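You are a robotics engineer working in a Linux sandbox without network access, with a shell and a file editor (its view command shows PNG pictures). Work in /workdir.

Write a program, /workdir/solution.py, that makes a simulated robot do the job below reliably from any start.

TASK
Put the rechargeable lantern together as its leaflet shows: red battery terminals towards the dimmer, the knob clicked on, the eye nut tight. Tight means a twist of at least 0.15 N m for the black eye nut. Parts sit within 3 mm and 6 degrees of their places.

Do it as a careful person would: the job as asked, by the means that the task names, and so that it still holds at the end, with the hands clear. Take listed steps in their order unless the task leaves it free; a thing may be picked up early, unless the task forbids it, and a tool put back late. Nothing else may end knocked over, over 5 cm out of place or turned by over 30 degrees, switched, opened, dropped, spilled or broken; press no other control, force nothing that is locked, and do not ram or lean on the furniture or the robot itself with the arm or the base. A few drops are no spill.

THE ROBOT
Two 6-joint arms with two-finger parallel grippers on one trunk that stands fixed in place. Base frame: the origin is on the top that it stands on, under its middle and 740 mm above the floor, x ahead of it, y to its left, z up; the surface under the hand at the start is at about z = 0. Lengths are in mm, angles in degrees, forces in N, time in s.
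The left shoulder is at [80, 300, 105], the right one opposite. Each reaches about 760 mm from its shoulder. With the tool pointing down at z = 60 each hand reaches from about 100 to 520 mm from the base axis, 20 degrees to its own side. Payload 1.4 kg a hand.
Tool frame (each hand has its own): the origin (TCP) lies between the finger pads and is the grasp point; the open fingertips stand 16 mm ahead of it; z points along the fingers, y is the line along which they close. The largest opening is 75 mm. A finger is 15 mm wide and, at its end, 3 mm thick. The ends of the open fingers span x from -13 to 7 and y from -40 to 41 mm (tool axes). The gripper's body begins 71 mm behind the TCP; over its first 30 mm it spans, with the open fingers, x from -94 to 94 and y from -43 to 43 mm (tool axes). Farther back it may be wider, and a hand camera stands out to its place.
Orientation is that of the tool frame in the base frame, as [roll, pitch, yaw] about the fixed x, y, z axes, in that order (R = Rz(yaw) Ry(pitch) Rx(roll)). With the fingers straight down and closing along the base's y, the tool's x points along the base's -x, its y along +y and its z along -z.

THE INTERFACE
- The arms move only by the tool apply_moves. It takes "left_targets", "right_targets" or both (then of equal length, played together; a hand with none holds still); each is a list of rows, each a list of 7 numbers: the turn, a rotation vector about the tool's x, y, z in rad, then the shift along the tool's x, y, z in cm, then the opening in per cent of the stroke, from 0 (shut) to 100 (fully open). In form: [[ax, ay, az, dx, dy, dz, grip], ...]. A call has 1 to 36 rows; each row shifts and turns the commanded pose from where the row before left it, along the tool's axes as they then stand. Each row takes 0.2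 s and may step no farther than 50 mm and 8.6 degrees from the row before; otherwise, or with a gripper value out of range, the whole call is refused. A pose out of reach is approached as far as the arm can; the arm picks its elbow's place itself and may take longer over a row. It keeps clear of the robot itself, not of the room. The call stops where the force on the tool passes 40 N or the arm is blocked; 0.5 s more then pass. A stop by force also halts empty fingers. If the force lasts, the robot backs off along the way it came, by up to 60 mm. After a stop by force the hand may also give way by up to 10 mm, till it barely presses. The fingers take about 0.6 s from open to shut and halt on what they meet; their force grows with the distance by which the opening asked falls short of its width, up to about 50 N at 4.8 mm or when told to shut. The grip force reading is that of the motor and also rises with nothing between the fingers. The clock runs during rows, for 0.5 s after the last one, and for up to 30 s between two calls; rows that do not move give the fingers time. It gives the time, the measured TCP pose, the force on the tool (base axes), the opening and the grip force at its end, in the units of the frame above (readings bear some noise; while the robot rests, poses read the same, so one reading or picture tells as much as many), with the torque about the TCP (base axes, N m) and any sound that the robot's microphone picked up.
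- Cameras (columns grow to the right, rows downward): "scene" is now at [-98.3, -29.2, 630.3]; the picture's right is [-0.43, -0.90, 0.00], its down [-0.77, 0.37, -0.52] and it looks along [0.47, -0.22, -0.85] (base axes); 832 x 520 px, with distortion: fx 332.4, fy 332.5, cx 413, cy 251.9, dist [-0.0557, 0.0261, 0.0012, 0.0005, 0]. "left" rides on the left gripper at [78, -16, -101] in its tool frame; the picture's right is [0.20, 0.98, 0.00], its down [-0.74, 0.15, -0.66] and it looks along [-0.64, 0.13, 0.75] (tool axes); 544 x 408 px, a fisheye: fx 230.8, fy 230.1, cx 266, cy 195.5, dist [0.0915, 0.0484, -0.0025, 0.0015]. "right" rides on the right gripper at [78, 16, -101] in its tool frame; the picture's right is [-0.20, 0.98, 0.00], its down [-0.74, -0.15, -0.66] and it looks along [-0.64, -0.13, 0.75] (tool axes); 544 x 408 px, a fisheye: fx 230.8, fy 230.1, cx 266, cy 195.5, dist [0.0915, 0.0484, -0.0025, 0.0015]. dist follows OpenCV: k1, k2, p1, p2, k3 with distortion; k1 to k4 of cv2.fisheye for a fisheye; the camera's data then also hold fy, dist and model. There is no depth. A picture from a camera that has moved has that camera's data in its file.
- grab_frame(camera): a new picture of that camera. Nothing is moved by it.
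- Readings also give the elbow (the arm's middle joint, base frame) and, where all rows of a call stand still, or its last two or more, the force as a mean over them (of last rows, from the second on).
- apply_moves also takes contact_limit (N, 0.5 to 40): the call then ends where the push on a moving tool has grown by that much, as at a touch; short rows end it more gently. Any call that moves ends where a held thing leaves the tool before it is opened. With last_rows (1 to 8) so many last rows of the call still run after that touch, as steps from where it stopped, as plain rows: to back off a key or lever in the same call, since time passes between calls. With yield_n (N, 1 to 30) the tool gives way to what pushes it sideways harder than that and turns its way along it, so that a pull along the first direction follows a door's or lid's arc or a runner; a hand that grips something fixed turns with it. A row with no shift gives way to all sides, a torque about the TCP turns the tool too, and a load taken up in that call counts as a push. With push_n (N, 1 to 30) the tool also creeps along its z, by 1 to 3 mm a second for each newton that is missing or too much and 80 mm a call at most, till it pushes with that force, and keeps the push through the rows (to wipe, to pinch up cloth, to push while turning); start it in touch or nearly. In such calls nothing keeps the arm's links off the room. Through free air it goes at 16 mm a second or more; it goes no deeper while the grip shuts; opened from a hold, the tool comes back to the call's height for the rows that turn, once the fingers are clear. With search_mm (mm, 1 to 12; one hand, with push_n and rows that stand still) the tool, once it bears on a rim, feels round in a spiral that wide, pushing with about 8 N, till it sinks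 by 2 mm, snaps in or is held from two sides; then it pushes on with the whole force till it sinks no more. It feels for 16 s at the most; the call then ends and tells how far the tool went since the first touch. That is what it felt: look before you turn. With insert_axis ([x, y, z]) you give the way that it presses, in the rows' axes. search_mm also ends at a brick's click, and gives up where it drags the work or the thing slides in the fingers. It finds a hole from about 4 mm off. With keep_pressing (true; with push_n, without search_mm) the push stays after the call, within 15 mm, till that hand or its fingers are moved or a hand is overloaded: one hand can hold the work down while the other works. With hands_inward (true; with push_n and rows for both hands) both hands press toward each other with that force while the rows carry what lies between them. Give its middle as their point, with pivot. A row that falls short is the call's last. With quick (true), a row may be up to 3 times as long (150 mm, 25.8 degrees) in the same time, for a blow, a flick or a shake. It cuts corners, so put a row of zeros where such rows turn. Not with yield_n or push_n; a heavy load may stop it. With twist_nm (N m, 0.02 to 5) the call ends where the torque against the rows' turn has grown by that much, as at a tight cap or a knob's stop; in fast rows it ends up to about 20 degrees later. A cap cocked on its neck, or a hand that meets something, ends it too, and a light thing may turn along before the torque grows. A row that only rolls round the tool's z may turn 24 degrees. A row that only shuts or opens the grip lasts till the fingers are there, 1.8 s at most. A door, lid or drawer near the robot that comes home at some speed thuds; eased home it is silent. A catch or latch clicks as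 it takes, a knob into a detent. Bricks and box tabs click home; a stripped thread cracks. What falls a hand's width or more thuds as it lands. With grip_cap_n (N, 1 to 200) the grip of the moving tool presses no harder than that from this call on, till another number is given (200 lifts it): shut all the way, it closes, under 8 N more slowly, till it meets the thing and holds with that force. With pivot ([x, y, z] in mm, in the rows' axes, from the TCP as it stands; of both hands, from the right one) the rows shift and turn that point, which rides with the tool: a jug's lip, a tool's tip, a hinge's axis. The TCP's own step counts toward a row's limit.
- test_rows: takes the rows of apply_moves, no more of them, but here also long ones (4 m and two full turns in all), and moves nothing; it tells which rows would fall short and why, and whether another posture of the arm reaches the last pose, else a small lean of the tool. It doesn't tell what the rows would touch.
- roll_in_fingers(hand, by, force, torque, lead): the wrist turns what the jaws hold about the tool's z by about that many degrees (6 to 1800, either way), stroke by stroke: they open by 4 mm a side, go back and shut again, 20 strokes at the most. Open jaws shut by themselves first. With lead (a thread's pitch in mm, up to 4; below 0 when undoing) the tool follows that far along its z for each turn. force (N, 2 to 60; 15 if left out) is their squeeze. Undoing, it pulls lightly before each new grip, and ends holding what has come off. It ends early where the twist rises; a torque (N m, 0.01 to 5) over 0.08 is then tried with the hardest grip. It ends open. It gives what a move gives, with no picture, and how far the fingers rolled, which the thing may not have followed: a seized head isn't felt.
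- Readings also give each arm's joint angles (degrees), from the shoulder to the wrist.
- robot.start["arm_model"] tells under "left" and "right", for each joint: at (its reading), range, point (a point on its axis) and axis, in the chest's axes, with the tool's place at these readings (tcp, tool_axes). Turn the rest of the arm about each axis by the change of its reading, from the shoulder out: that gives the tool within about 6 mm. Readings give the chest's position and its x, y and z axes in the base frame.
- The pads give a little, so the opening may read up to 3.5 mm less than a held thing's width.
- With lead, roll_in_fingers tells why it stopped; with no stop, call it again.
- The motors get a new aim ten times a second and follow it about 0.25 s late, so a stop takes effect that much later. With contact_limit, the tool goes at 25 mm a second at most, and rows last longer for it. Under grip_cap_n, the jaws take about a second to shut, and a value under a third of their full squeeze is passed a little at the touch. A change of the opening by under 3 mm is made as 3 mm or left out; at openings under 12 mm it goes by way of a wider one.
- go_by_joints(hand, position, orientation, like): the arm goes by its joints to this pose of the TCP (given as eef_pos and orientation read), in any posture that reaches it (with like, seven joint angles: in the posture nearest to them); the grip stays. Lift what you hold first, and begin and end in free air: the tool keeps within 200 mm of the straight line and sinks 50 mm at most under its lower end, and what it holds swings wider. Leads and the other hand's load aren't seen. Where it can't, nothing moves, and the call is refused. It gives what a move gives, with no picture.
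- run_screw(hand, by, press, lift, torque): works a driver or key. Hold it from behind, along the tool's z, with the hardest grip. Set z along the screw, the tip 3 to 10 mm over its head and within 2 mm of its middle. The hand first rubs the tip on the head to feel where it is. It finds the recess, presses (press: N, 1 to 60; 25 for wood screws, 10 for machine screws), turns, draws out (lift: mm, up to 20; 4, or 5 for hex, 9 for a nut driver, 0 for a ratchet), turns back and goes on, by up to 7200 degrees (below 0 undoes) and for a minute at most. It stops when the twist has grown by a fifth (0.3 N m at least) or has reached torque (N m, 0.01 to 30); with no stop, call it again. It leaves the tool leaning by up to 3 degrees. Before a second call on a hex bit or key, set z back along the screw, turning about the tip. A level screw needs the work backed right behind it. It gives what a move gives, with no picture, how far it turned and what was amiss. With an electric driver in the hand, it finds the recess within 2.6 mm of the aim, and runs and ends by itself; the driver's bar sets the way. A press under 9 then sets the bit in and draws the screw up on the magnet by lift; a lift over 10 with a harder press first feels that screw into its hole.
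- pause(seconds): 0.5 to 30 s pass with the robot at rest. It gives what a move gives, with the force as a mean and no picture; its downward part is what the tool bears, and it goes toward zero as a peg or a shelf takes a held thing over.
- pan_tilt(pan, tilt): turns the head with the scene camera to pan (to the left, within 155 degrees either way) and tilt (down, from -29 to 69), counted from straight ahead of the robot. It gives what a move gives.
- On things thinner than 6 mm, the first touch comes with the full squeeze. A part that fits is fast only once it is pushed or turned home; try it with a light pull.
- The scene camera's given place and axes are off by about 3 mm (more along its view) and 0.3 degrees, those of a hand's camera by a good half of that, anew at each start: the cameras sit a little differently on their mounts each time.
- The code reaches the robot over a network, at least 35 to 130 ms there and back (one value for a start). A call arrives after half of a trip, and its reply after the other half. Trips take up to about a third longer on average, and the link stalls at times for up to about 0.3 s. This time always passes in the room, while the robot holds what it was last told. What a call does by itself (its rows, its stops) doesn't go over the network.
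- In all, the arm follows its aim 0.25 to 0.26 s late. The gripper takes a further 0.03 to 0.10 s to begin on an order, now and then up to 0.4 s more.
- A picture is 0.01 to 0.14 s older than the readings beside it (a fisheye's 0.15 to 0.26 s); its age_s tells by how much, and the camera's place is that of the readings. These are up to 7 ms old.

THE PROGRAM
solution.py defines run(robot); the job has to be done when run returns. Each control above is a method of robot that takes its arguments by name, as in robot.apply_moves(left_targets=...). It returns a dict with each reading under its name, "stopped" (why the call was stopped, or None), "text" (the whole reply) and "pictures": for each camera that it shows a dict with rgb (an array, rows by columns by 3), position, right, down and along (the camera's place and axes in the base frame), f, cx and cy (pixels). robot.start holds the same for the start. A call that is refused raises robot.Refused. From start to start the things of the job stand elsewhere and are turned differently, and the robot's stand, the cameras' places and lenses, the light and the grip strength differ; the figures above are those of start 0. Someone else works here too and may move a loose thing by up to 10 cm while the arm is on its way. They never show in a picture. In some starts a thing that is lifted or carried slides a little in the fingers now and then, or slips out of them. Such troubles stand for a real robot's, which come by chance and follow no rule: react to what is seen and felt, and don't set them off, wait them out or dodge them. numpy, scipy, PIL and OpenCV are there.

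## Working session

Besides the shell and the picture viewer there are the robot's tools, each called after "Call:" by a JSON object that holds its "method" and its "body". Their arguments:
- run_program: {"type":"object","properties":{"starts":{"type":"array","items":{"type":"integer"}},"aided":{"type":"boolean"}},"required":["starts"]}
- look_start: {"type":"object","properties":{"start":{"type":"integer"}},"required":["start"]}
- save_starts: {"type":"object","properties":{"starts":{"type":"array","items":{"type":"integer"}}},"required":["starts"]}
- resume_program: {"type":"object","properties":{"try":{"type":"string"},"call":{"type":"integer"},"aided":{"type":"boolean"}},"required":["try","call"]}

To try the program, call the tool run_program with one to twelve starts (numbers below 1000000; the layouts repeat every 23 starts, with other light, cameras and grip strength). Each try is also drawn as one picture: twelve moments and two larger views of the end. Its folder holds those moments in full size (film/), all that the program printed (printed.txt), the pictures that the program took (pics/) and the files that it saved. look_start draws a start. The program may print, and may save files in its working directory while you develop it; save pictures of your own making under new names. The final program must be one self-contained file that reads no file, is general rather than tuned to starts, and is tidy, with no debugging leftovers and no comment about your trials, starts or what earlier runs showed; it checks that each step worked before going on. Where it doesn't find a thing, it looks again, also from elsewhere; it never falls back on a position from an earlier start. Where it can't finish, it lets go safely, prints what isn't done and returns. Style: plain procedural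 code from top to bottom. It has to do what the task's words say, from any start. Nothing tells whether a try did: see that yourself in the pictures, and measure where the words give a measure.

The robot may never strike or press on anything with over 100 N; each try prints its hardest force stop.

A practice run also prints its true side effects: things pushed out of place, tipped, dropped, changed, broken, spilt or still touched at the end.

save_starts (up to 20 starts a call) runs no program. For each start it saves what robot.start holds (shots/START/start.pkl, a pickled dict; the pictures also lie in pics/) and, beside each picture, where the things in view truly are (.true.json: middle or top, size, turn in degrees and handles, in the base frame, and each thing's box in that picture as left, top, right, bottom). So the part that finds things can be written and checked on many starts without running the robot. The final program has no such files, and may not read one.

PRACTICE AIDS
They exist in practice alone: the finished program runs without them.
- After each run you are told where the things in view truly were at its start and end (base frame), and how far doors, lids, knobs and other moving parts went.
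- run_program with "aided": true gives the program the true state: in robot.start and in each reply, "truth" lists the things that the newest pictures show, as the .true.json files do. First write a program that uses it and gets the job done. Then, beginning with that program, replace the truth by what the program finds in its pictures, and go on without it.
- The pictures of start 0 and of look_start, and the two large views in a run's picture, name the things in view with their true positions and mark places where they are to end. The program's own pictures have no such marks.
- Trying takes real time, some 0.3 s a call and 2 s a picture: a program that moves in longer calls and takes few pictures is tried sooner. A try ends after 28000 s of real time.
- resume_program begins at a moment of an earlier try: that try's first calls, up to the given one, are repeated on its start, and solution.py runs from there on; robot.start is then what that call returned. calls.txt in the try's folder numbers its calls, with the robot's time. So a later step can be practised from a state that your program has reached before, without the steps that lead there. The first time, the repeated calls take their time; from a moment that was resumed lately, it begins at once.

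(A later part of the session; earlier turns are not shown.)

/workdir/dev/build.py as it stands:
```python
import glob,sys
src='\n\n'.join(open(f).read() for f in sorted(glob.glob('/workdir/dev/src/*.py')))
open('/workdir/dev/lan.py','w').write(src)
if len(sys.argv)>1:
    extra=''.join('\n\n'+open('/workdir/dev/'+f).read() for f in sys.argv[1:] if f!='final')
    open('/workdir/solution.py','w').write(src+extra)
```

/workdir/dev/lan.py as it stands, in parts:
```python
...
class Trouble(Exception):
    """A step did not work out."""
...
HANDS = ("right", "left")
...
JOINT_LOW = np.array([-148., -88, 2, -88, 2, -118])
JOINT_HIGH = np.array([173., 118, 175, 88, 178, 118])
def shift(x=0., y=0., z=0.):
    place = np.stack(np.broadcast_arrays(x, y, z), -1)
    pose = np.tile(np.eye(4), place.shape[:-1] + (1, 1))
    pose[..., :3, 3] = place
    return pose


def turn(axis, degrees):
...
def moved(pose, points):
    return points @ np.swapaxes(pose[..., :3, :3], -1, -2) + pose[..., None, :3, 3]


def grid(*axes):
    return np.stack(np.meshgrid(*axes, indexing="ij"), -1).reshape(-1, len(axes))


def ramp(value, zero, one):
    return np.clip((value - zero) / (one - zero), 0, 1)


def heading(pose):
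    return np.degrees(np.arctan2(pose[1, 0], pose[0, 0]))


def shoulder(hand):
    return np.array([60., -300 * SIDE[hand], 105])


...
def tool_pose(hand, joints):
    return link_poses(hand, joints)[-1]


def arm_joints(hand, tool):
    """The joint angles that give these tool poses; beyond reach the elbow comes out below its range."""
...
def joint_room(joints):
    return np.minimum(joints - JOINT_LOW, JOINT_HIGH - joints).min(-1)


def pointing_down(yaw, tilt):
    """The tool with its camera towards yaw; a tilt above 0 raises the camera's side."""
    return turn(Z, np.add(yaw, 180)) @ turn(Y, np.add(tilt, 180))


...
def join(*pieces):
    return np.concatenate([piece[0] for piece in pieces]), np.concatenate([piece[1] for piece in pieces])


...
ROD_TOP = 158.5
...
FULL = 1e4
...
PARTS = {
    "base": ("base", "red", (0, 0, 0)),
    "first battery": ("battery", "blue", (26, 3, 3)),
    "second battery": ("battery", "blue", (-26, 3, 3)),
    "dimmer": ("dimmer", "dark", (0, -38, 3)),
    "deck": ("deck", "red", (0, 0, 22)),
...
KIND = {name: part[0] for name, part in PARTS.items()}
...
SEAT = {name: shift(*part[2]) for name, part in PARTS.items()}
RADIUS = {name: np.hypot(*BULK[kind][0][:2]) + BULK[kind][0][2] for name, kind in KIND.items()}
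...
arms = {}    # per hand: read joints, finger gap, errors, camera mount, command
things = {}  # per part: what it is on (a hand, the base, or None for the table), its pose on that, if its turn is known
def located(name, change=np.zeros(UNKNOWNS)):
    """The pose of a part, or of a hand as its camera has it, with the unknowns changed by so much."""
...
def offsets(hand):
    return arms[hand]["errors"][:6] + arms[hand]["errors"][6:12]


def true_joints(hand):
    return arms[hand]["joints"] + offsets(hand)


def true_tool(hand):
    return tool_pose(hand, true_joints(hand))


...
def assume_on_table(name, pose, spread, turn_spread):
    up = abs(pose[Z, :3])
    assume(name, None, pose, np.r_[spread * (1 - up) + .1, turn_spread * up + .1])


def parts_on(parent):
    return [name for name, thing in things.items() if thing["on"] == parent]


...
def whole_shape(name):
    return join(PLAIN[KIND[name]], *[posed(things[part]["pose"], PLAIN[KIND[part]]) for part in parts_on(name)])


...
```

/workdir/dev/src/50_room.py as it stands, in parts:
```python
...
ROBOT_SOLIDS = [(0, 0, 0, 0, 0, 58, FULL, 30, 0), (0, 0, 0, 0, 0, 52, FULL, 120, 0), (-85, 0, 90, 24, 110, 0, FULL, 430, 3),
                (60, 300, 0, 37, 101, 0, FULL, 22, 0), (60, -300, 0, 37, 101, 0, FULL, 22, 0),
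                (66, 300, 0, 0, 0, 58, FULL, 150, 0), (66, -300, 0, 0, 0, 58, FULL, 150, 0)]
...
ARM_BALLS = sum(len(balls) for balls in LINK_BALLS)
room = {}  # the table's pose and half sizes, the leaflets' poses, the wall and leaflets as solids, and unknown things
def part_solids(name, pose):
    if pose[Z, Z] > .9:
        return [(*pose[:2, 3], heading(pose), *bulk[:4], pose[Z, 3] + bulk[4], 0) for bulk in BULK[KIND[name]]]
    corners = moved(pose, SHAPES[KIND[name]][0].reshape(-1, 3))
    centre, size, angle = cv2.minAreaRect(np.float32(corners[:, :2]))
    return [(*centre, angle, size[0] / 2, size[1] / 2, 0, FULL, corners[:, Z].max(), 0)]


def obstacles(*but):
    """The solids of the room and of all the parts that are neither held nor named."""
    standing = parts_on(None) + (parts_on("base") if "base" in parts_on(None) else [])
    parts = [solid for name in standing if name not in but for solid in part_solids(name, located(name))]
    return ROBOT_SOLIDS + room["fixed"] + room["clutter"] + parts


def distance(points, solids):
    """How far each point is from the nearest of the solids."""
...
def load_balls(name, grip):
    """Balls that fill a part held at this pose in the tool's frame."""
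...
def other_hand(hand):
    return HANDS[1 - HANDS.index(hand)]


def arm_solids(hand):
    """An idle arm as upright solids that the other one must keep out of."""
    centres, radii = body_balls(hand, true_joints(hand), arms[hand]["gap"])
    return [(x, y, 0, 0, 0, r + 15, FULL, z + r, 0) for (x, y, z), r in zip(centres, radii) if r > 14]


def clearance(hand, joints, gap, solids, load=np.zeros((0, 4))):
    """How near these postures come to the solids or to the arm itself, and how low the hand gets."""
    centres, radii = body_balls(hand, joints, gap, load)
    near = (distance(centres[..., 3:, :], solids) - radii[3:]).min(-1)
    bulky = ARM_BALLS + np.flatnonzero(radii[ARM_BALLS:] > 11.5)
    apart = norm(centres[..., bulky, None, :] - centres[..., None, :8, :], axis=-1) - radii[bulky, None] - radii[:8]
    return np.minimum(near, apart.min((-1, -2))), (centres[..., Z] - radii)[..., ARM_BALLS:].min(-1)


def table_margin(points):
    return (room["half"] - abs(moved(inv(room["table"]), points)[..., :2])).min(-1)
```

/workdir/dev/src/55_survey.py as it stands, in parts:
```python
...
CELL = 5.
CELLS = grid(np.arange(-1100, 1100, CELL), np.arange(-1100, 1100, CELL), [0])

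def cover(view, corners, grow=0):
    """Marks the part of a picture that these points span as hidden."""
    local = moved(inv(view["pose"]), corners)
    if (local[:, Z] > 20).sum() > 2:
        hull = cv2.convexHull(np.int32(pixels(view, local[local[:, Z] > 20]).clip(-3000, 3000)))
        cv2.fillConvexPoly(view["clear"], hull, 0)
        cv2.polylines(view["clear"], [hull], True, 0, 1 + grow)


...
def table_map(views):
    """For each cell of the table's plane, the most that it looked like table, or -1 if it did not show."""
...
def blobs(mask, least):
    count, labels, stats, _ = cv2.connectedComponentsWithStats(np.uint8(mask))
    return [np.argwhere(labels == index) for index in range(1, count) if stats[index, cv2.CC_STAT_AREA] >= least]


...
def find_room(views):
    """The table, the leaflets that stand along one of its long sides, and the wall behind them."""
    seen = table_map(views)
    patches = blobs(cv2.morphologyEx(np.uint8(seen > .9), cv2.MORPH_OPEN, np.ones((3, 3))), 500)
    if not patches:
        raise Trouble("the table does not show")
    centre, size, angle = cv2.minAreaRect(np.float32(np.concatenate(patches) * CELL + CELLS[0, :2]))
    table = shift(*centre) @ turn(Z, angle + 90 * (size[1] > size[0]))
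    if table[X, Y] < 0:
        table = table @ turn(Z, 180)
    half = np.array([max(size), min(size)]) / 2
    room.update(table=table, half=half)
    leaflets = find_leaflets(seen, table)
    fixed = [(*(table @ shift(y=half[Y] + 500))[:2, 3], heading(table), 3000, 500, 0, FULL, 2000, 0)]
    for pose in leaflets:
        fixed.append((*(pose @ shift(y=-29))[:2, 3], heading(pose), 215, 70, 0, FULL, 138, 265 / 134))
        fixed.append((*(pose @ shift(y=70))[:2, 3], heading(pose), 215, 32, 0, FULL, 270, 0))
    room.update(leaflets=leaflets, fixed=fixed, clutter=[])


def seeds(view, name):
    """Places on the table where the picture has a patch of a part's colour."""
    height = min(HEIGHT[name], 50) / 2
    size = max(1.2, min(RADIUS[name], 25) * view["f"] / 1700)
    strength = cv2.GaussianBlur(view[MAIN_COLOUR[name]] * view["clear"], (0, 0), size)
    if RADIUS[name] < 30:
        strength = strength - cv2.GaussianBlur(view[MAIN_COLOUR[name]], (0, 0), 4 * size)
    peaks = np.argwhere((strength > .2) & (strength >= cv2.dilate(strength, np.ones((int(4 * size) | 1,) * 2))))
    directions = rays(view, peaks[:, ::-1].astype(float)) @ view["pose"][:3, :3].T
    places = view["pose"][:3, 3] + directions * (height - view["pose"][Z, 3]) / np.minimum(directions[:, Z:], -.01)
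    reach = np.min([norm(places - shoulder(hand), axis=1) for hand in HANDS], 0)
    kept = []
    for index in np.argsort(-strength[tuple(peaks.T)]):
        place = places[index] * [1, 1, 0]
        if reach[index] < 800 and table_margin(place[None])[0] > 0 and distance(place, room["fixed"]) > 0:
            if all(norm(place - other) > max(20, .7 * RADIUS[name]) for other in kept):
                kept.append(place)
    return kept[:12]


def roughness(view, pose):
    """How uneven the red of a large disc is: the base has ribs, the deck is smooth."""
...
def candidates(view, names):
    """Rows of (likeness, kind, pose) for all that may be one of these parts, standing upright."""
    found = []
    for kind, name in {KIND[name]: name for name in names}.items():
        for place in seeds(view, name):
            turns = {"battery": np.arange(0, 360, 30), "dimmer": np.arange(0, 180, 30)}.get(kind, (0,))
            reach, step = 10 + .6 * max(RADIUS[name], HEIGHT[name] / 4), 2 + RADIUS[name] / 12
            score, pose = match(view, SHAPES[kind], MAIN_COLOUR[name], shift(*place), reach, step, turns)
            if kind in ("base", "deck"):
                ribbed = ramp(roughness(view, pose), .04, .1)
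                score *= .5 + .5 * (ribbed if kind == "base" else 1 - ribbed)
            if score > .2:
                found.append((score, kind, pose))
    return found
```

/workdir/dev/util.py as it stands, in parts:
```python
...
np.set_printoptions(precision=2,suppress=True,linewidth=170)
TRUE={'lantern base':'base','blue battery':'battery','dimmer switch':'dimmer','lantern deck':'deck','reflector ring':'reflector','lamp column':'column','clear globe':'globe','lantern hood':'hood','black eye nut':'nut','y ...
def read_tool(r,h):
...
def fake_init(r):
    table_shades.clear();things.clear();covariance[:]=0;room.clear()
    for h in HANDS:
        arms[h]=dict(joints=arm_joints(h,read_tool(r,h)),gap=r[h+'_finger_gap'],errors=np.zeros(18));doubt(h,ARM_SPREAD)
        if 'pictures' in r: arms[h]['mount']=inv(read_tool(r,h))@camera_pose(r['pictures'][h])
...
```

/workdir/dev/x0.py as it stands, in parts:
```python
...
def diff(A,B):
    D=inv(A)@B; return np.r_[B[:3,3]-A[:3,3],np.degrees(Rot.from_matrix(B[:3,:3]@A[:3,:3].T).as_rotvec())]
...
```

```bash
cd /workdir/dev/src; python3 - <<'E'
s=open('55_survey.py').read()
s=s.replace("ramp(roughness(view, pose), .04, .1)","ramp(roughness(view, pose), .03, .06)")
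s=s.replace('distance(place, room["fixed"]) > 0','distance(place, room["fixed"] + ROBOT_SOLIDS) > 0')
s=s.replace("(pose @ shift(y=-29))[:2, 3], heading(pose), 215, 70, 0, FULL, 138, 265 / 134","(pose @ shift(y=-31))[:2, 3], heading(pose), 218, 70, 0, FULL, 142, 2")
s+='''

def choose_parts(found, names):
    """Gives each of these parts the likeliest candidate that no other part has; returns those left without."""
    sure = [pose[:2, 3] for score, kind, pose in found if score > .6 and kind in ("base", "battery", "deck", "knob")]
    centre = np.median(sure + [located(name)[:2, 3] for name in parts_on(None) if name not in names] or [[300, 0]], 0)
    rated = [(score / USUAL_LIKENESS[kind] * ramp(norm(pose[:2, 3] - centre), 900, 480), kind, pose) for score, kind, pose in found]
    missing = list(names)
    for name in names:
        things.pop(name, None)
    for score, kind, pose in sorted(rated, key=lambda find: -find[0]):
        name = next((name for name in missing if KIND[name] == kind), None)
        if name and score > .62:
            taken = [(located(part), .8 * (RADIUS[part] + RADIUS[name])) for part in parts_on(None)]
            taken += [(place, 25) for wrong, place in mistakes if wrong == kind]
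            if all(norm((pose - place)[:2, 3]) > space for place, space in taken):
                assume_on_table(name, pose, 5, 10 if kind in ("battery", "dimmer") else 1)
                missing.remove(name)
    return missing


def find_clutter(views):
    """Whatever else stands on the table, taken to be about as high as it is long."""
    views = [{**view, "clear": view["clear"].copy()} for view in views]
    for view in views:
        for name in parts_on(None):
            cover(view, moved(located(name), whole_shape(name)[0].reshape(-1, 3)), 10)
    seen = table_map(views)
    room["clutter"] = []
    for cells in blobs((seen >= 0) & (seen < .3) & (table_margin(CELLS) > 15).reshape(seen.shape), 8):
        centre, size, angle = cv2.minAreaRect(np.float32(cells * CELL + CELLS[0, :2]))
        if min(size) > 8:
            room["clutter"].append((*centre, angle, size[0] / 2, size[1] / 2, 4, FULL, np.clip(max(size), 30, 280), 0))
'''
s=s.replace('''[0])


def cover''','''[0])
USUAL_LIKENESS = {"base": .8, "battery": .62, "dimmer": .62, "deck": .9, "knob": .8,
                  "reflector": .85, "column": .65, "globe": .8, "hood": .95, "nut": .75}

mistakes = []  # (kind, pose) where a closer look did not find what the head camera saw


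def cover''',1)
s=s.replace('''    room.update(leaflets=leaflets, fixed=fixed, clutter=[])''','''    room.update(fixed=fixed, leaflets=leaflets, clutter=[])''')
open('55_survey.py','w').write(s)
s=open('50_room.py').read()
s=s.replace('''(centres[..., Z] - radii)[..., ARM_BALLS:].min(-1)''','''(centres[..., Z] - radii - 4 * (radii > 14))[..., ARM_BALLS:].min(-1)''')
open('50_room.py','w').write(s)
E
cat > 60_plan.py <<'E'
# ---------------------------------------------------------------- planning

YAWS = np.arange(0, 360, 10)
TILTS = np.arange(-60, 41, 5)
PAD = np.array([2., 0, 10])
# The ways to hold each kind: height of the fingertips, shift along y, width, the tool's yaws (None for any), a rating.
GRIPS = {
    "base": [(118, 0, 5.8, None, 0)],
    "battery": [(17, 0, 22, (90, 270), 0), (17, 10, 22, (90, 270), -4), (17, -10, 22, (90, 270), -4), (21, 0, 50, (0, 180), -2)],
    "dimmer": [(15, 0, 16, (0, 180), 0), (15, 0, 30, (90, 270), 0), (26, 0, 13.8, None, -4)],
    "deck": [(25, 0, 27, None, 0)],
    "knob": [(3.5, 0, 16.8, None, 0)],
    "reflector": [(.6, 0, 44, None, 0)],
    "column": [(42, 0, 23.4, None, 0)],
    "globe": [(64, 0, 50, None, 0)],
    "hood": [(17.5, 0, 28, None, 0)],
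    "nut": [(2.5, 0, 28, None, 0)]}
# The turns of a part that leave it the same.
SYMMETRY = {kind: YAWS for kind in GRIPS} | {"base": [0], "battery": [0], "dimmer": [0, 180], "deck": [0]}
# How far above its seat a part begins its way down, and where the fingers may let go.
LEAD_IN = {name: ROD_TOP + 5 - seat[Z, 3] for name, seat in SEAT.items()}
LEAD_IN.update({"first battery": 45, "second battery": 45, "dimmer": 45, "knob": 28})
LET_GO = {name: 0 for name in PARTS} | {"reflector": 4}
NUT_STROKE = 120

dice = np.random.default_rng(1)


def grips_of(kind):
    """The tool's poses in a part's frame, by way, tilt and yaw; the width of each way; and a rating."""
    tool = pointing_down(YAWS, TILTS[:, None])
    drop = -(moved(tool, np.array([(-3, 0, 16), (7.5, 0, 16)]) - PAD)[..., Z]).min(-1)
    poses = np.array([shift(0, along, tips + drop) @ tool @ shift(*-PAD) for tips, along, *_ in GRIPS[kind]])
    allowed = np.array([np.where(np.isin(YAWS, YAWS if yaws is None else yaws), rating, -np.inf) for *_, yaws, rating in GRIPS[kind]])
    return poses, [way[2] for way in GRIPS[kind]], allowed[:, None] - .12 * abs(TILTS + 5)[:, None] - ramp(abs(TILTS), 30, 60)[:, None] * 8


def wide_gap(width):
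    return min(75, width + 13)


def rate_path(hand, tools, lifts, gap, solids, own=()):
    """How well the arm can lower the tool straight down to each of these poses; -inf where it cannot."""
    joints = arm_joints(hand, shift(z=np.array(lifts, float)) @ tools[..., None, :, :])
    spare = joint_room(joints - offsets(hand)).min(-1)
    rating = np.full(spare.shape, -np.inf)
    able = (spare > 2) & (abs(np.diff(joints, axis=-2)).max((-1, -2)) < 50) & (joints[..., 2].min(-1) > 28)
    if able.any():
        near, low = (value.min(-1) for value in clearance(hand, joints[able], gap, solids))
        inner = clearance(hand, joints[able], gap, own)[0].min(-1) if own else 9
        value = 1.5 * np.minimum(near, 14) + np.minimum(spare[able], 9) + 2 * np.minimum(inner, 4)
        rating[able] = np.where((near > 3) & (low > -1.5) & (inner > -.8), value, -np.inf)
    return rating


def rate_on_table(hand, name, pose, tools, width):
    """The rating of picking a part up from a pose, or of setting it down there."""
    solids = obstacles(name, *parts_on(name))
    return rate_path(hand, pose @ tools, (0, 14, 32, 55), wide_gap(width), solids, part_solids(name, pose))


def rate_seating(hand, name, base, tools, width, before):
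    """The rating of lowering a part into its seat on a base that has the parts before it."""
    own = [solid for part in before for solid in part_solids(part, base @ SEAT[part])]
    lifts = np.linspace(LET_GO[name], LEAD_IN[name], 2 + int(LEAD_IN[name] / 28))
    solids = obstacles(name, *before, *parts_on("base"))
    rating = rate_path(hand, base @ SEAT[name] @ tools, lifts, width + 5, solids, own)
    if name == "nut":
        for degrees in (NUT_STROKE / 2, -NUT_STROKE / 2):
            rating = np.minimum(rating, rate_path(hand, base @ SEAT[name] @ turn(Z, degrees) @ tools, lifts, width + 9, solids, own))
    return rating


def parts_before(name):
    return list(PARTS)[:list(PARTS).index(name)]


def table_ratings(hand, name, pose):
    poses, widths, _ = grips_of(KIND[name])
    return np.array([rate_on_table(hand, name, pose, tools, width) for tools, width in zip(poses, widths)])


def seat_ratings(hand, name, base):
    """The rating of each grip for seating a part, in the best of the turns that leave it the same."""
    poses, widths, rating = grips_of(KIND[name])
    seating = np.full(rating.shape, -np.inf)
    for way, width in enumerate(widths):
        allowed = np.isfinite(rating[way])
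        seating[way][allowed] = rate_seating(hand, name, base, poses[way][allowed], width, parts_before(name))
    return rating + np.max([np.roll(seating, degrees // 10, -1) for degrees in SYMMETRY[KIND[name]]], 0)


def free_spots(name, centre, margin):
    """Places on the table with room for a part, the roomiest and nearest to centre first."""
    places = grid(np.arange(0, 620, 20.), np.arange(-760, 760, 20.), [5])
    space = distance(places, obstacles(name, *parts_on(name))) - RADIUS[name]
    rating = np.minimum(space, 2.5 * margin) - .25 * centre(places)
    rating[(space < margin) | (table_margin(places) < RADIUS[name] + 40)] = -np.inf
    spots = []
    for index in np.argsort(-rating)[:np.isfinite(rating).sum()]:
        if len(spots) < 10 and all(norm(places[index, :2] - spot[:2, 3]) > 50 for spot in spots):
            spots.append(shift(*places[index, :2]))
    return spots


def best_grip(ratings):
    index = np.unravel_index(ratings.argmax(), ratings.shape)
    return ratings[index], index


def ways_to(name, picks, spot):
    """For each turn of a part at a spot, the best (rating, hand, grip) that brings it there from its pick."""
    ways = [(-np.inf, None, None)] * len(YAWS)
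    for hand, pick in picks.items():
        if np.isfinite(pick).any():
            put = table_ratings(hand, name, spot)
            for step in range(len(YAWS)):
                rating, grip = best_grip(pick + np.roll(put, -step, -1))
                ways[step] = max(ways[step], (rating, hand, grip), key=lambda way: way[0])
    return ways


def pick_ratings(name):
    return {hand: table_ratings(hand, name, located(name)) + grips_of(KIND[name])[2] for hand in HANDS}


def reach_error(hand, places, ideal):
    return abs(norm(places[..., :2] - shoulder(hand)[:2], axis=-1) - ideal)


def plan_part(name, relay_cost):
    """The next move of a part as (hand, grip, goal): into its seat if goal is None, else to a handier spot."""
    picks, plans = pick_ratings(name), []
    seats = {hand: seat_ratings(hand, name, located("base")) for hand in HANDS}
    for hand in HANDS:
        rating, grip = best_grip(picks[hand] - grips_of(KIND[name])[2].clip(-99) + seats[hand])
        plans.append((rating - 6 * (not arms[hand]["calibrated"]), hand, grip, None))
    last = max(HANDS, key=lambda hand: seats[hand].max())
    if max(plan[0] for plan in plans) < seats[last].max() + 38 - relay_cost:
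        here = located(name)[:3, 3]
        for spot in free_spots(name, lambda places: reach_error(last, places, 320) + .25 * norm(places - here, axis=1), 22):
            onward = table_ratings(last, name, spot)
            for step, (rating, hand, grip) in enumerate(ways_to(name, picks, spot)):
                second = (np.roll(onward, -step, -1) + seats[last]).max()
                plans.append((second + min(0, rating - 62) - relay_cost, hand, grip, spot @ turn(Z, YAWS[step])))
            if max(plan[0] for plan in plans) > seats[last].max() + 30 - relay_cost:
                break
    rating, *plan = max(plans, key=lambda plan: plan[0])
    if not np.isfinite(rating):
        raise Trouble(f"no way to bring the {name} to its seat")
    return plan


def joint_path(knots, step):
    lengths = np.r_[0, np.cumsum(abs(np.diff(knots, axis=0) * [1, 1, .8, .5, .5, .4]).max(1) + 1e-6)]
    along = np.linspace(0, lengths[-1], 2 + int(lengths[-1] / step))
    return np.array([np.interp(along, lengths, column) for column in np.transpose(knots)]).T


def held_pose(hand, name):
    return inv(true_tool(hand)) @ located(name)


def route(hand, goal):
    """The knots of a way in joint space that keeps hand and load high, clear of things and about level."""
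    start, gap, held = true_joints(hand), arms[hand]["gap"], parts_on(hand)
    load = load_balls(held[0], held_pose(hand, held[0])) if held else np.zeros((0, 4))
    upright = inv(true_tool(hand))[:3, Z]
    solids = obstacles() + arm_solids(other_hand(hand))
    least = np.minimum(np.minimum(*clearance(hand, np.array([start, goal]), gap, solids, load)) - 1, 8)

    def costs(choices, step):
        paths = [joint_path(np.array([start, *vias, goal]), step) for vias in choices]
        joints = np.concatenate(paths)
        near, low = clearance(hand, joints, gap, solids, load)
        need = np.minimum(8, np.minimum(*[end + .7 * abs(joints - at).max(1) for end, at in zip(least, (start, goal))]))
        lean = np.degrees(np.arccos((tool_pose(hand, joints)[:, Z, :3] @ upright).clip(-1, 1))) * bool(held)
        cost = 1 + 6 * ramp(near, 45, 0) ** 2 + 1.5 * ramp(low, 110, 20) + (lean / (10 if "base" in held else 25)) ** 2
        cost += 300 * (np.minimum(near, low) < need) * (1 + (need - np.minimum(near, low)) / 20)
        pieces = np.split(cost, np.cumsum([len(path) for path in paths])[:-1])
        return np.array([(piece.mean() * norm(np.diff(path, axis=0), axis=1).sum(), piece.max()) for piece, path in zip(pieces, paths)])

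    straight = np.array([.7 * start + .3 * goal, .3 * start + .7 * goal])
    if costs([straight], .7)[0, 1] < (300 if abs(goal - start).max() < 12 else 2.5):
        return np.array([start, goal])
    lifted = [np.array([start, goal]) + [0, -a, -b, c, 0, 0] for a, b, c in grid([0, 12, 30], [0, 15], [0, 20])]
    for step, spread, rounds in ((3, 12, 4), (1.5, 30, 8), (1.5, 60, 12)):
        choices = np.array([straight] + lifted)
        for attempt in range(rounds):
            choices = choices.clip(JOINT_LOW + 2 + offsets(hand), JOINT_HIGH - 2 + offsets(hand)).clip([-180, -90, 28, -90, 0, -180])
            best = choices[costs(choices, step)[:, 0].argmin()]
            choices = best + dice.normal(size=(16, 2, 6)) * np.linspace(0, spread * (1 - attempt / rounds), 16)[:, None, None]
        if costs([best], .7)[0, 1] < 300:
            return np.array([start, *best, goal])
    raise Trouble(f"no free way for the {hand} hand")


def viewpoints(hand, target, avoid=()):
    """Postures from which the hand's camera looks down on a place, the best first."""
    yaw, tilt, away = grid(np.arange(0, 360, 15), [-55, -40, -25, -12, 0, 12, 25], [80, 120, 170]).T
    joints = arm_joints(hand, shift(*target) @ pointing_down(yaw, tilt) @ shift(-12, 0, -away))
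    able = (joint_room(joints - offsets(hand)) > 4) & (joints[:, 2] > 30)
    if not able.any():
        return []
    joints, tilt, away = joints[able], tilt[able], away[able]
    near = np.minimum(*clearance(hand, joints, arms[hand]["gap"], obstacles() + arm_solids(other_hand(hand))))
    rating = np.minimum(near, 50) - .5 * abs(tilt) - .1 * away - .12 * abs(joints - true_joints(hand)).max(1)
    for earlier in avoid:
        rating -= 40 * ramp(norm(joints - earlier, axis=1), 110, 0)
    order = np.argsort(-rating)
    return list(joints[order[near[order] > (16 if arms[hand]["calibrated"] else 32)]])
E
cd ..; python3 build.py; cat > t3.py <<'E'
from util import *
fake_init(pickle.load(open('/workdir/shots/0/start.pkl','rb')));room.update(fixed=[],clutter=[])
for r in (240,280,320,360,400,440):
    base=shift(60+r,-300);t0=time.time();out=[]
    for n in ('deck','reflector','column','globe','hood','nut'):
        R=seat_ratings('right',n,base);v,i=best_grip(R);ok=np.isfinite(R).any((0,2))
        out.append(f"{n} {v:.0f} t{TILTS[i[1]]}"+(f" y{YAWS[np.isfinite(R).any((0,1))].tolist()}" if n=='deck' else '')+(f'[{TILTS[ok].min()},{TILTS[ok].max()}]' if ok.any() else ''))
    print(r,*out,round(time.time()-t0,1))
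for a in range(0,360,30):
    base=shift(380,-300)@turn(Z,a);out=[];t0=time.time()
    for n in ('first battery','second battery','dimmer','knob'):
        R=seat_ratings('right',n,base)
        out.append(n[:6]+' '+' '.join(f'{best_grip(r)[0]:.0f}/t{TILTS[best_grip(r)[1][0]]}' for r in R))
    print(a,' | '.join(out),round(time.time()-t0,1))
E
python3 t3.py
```

```text
240 deck 31 t35 y[40, 50, 60, 120, 130, 140, 150, 160, 170, 180, 190, 200, 210, 220, 230, 240, 300, 310, 320][-60,40] reflector 30 t25[-60,40] column 36 t-25[-60,40] globe 35 t-30[-60,40] hood 37 t-15[-60,40] nut 35 t-30[-60,-10] 0.2
280 deck 34 t25 y[40, 50, 60, 120, 130, 140, 150, 160, 170, 180, 190, 200, 210, 220, 230, 240, 300, 310, 320][-60,40] reflector 30 t20[-60,40] column 36 t-20[-60,40] globe 36 t-25[-60,40] hood 37 t-15[-60,40] nut 36 t-25[-60,-10] 0.2
320 deck 33 t30 y[50, 60, 70, 120, 130, 140, 150, 160, 170, 180, 190, 200, 210, 220, 230, 240, 290, 300, 310][-60,40] reflector 30 t20[-60,40] column 36 t-20[-60,40] globe 36 t-25[-60,40] hood 37 t-15[-60,40] nut 36 t-25[-60,-10] 0.2
360 deck 34 t30 y[50, 60, 70, 120, 130, 140, 150, 160, 170, 180, 190, 200, 210, 220, 230, 240, 290, 300, 310][-60,40] reflector 30 t20[-60,40] column 36 t-25[-60,40] globe 35 t-25[-60,40] hood 36 t-20[-60,40] nut 35 t-30[-60,-15] 0.2
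400 deck 34 t30 y[50, 60, 70, 120, 130, 140, 150, 160, 170, 180, 190, 200, 210, 220, 230, 240, 290, 300, 310][-60,40] reflector 30 t25[-60,40] column 36 t-25[-60,40] globe 35 t-30[-60,40] hood 36 t-20[-60,40] nut 34 t-30[-60,-25] 0.2
440 deck 32 t35 y[60, 120, 130, 140, 150, 160, 170, 180, 190, 200, 210, 220, 230, 240, 300][-60,40] reflector 29 t25[-60,40] column 35 t-30[-60,40] globe 35 t-30[-60,40] hood 36 t-25[-60,40] nut 31 t-40[-60,-30] 0.2
0 first  31/t10 32/t0 32/t10 27/t5 | second 35/t20 32/t0 31/t10 27/t-45 | dimmer -inf/t-60 28/t-35 34/t-5 | knob 38/t-5 0.1
30 first  31/t10 32/t0 32/t10 29/t10 | second 35/t20 31/t5 31/t10 27/t-45 | dimmer -inf/t-60 27/t5 34/t-5 | knob 38/t-5 0.1
60 first  25/t-55 23/t-50 30/t10 33/t10 | second 25/t-55 23/t-50 30/t10 29/t30 | dimmer -inf/t-60 27/t5 34/t-5 | knob 38/t-5 0.1
90 first  25/t-55 23/t-50 29/t5 34/t15 | second 25/t-55 23/t-50 29/t5 30/t35 | dimmer -inf/t-60 26/t5 34/t-5 | knob 38/t-5 0.1
120 first  25/t-55 23/t-50 32/t10 34/t15 | second 25/t-55 23/t-50 29/t5 30/t35 | dimmer -inf/t-60 27/t5 34/t-5 | knob 38/t-5 0.1
150 first  31/t10 30/t5 32/t10 27/t-45 | second 35/t20 32/t0 31/t10 20/t10 | dimmer -inf/t-60 27/t5 34/t-5 | knob 38/t-5 0.1
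180 first  31/t10 32/t0 32/t10 27/t-45 | second 35/t20 32/t0 31/t10 -inf/t-60 | dimmer -inf/t-60 28/t-35 34/t-5 | knob 38/t-5 0.1
210 first  31/t10 32/t0 32/t10 27/t-45 | second 34/t15 32/t0 31/t10 20/t10 | dimmer -inf/t-60 30/t-35 34/t-5 | knob 38/t-5 0.1
240 first  31/t10 32/t0 21/t-55 34/t15 | second 29/t10 32/t0 21/t-55 30/t35 | dimmer -inf/t-60 30/t-35 33/t-10 | knob 35/t15 0.1
270 first  28/t10 32/t0 21/t-55 34/t15 | second 28/t10 32/t0 21/t-55 30/t35 | dimmer -inf/t-60 30/t-35 31/t20 | knob 35/t-30 0.1
300 first  29/t10 32/t0 21/t-55 33/t10 | second 31/t10 32/t0 21/t-55 29/t30 | dimmer -inf/t-60 30/t-35 33/t-5 | knob 35/t15 0.1
330 first  31/t10 32/t0 32/t10 28/t10 | second 34/t15 32/t0 31/t10 27/t-45 | dimmer -inf/t-60 30/t-35 33/t-5 | knob 38/t-5 0.1
```

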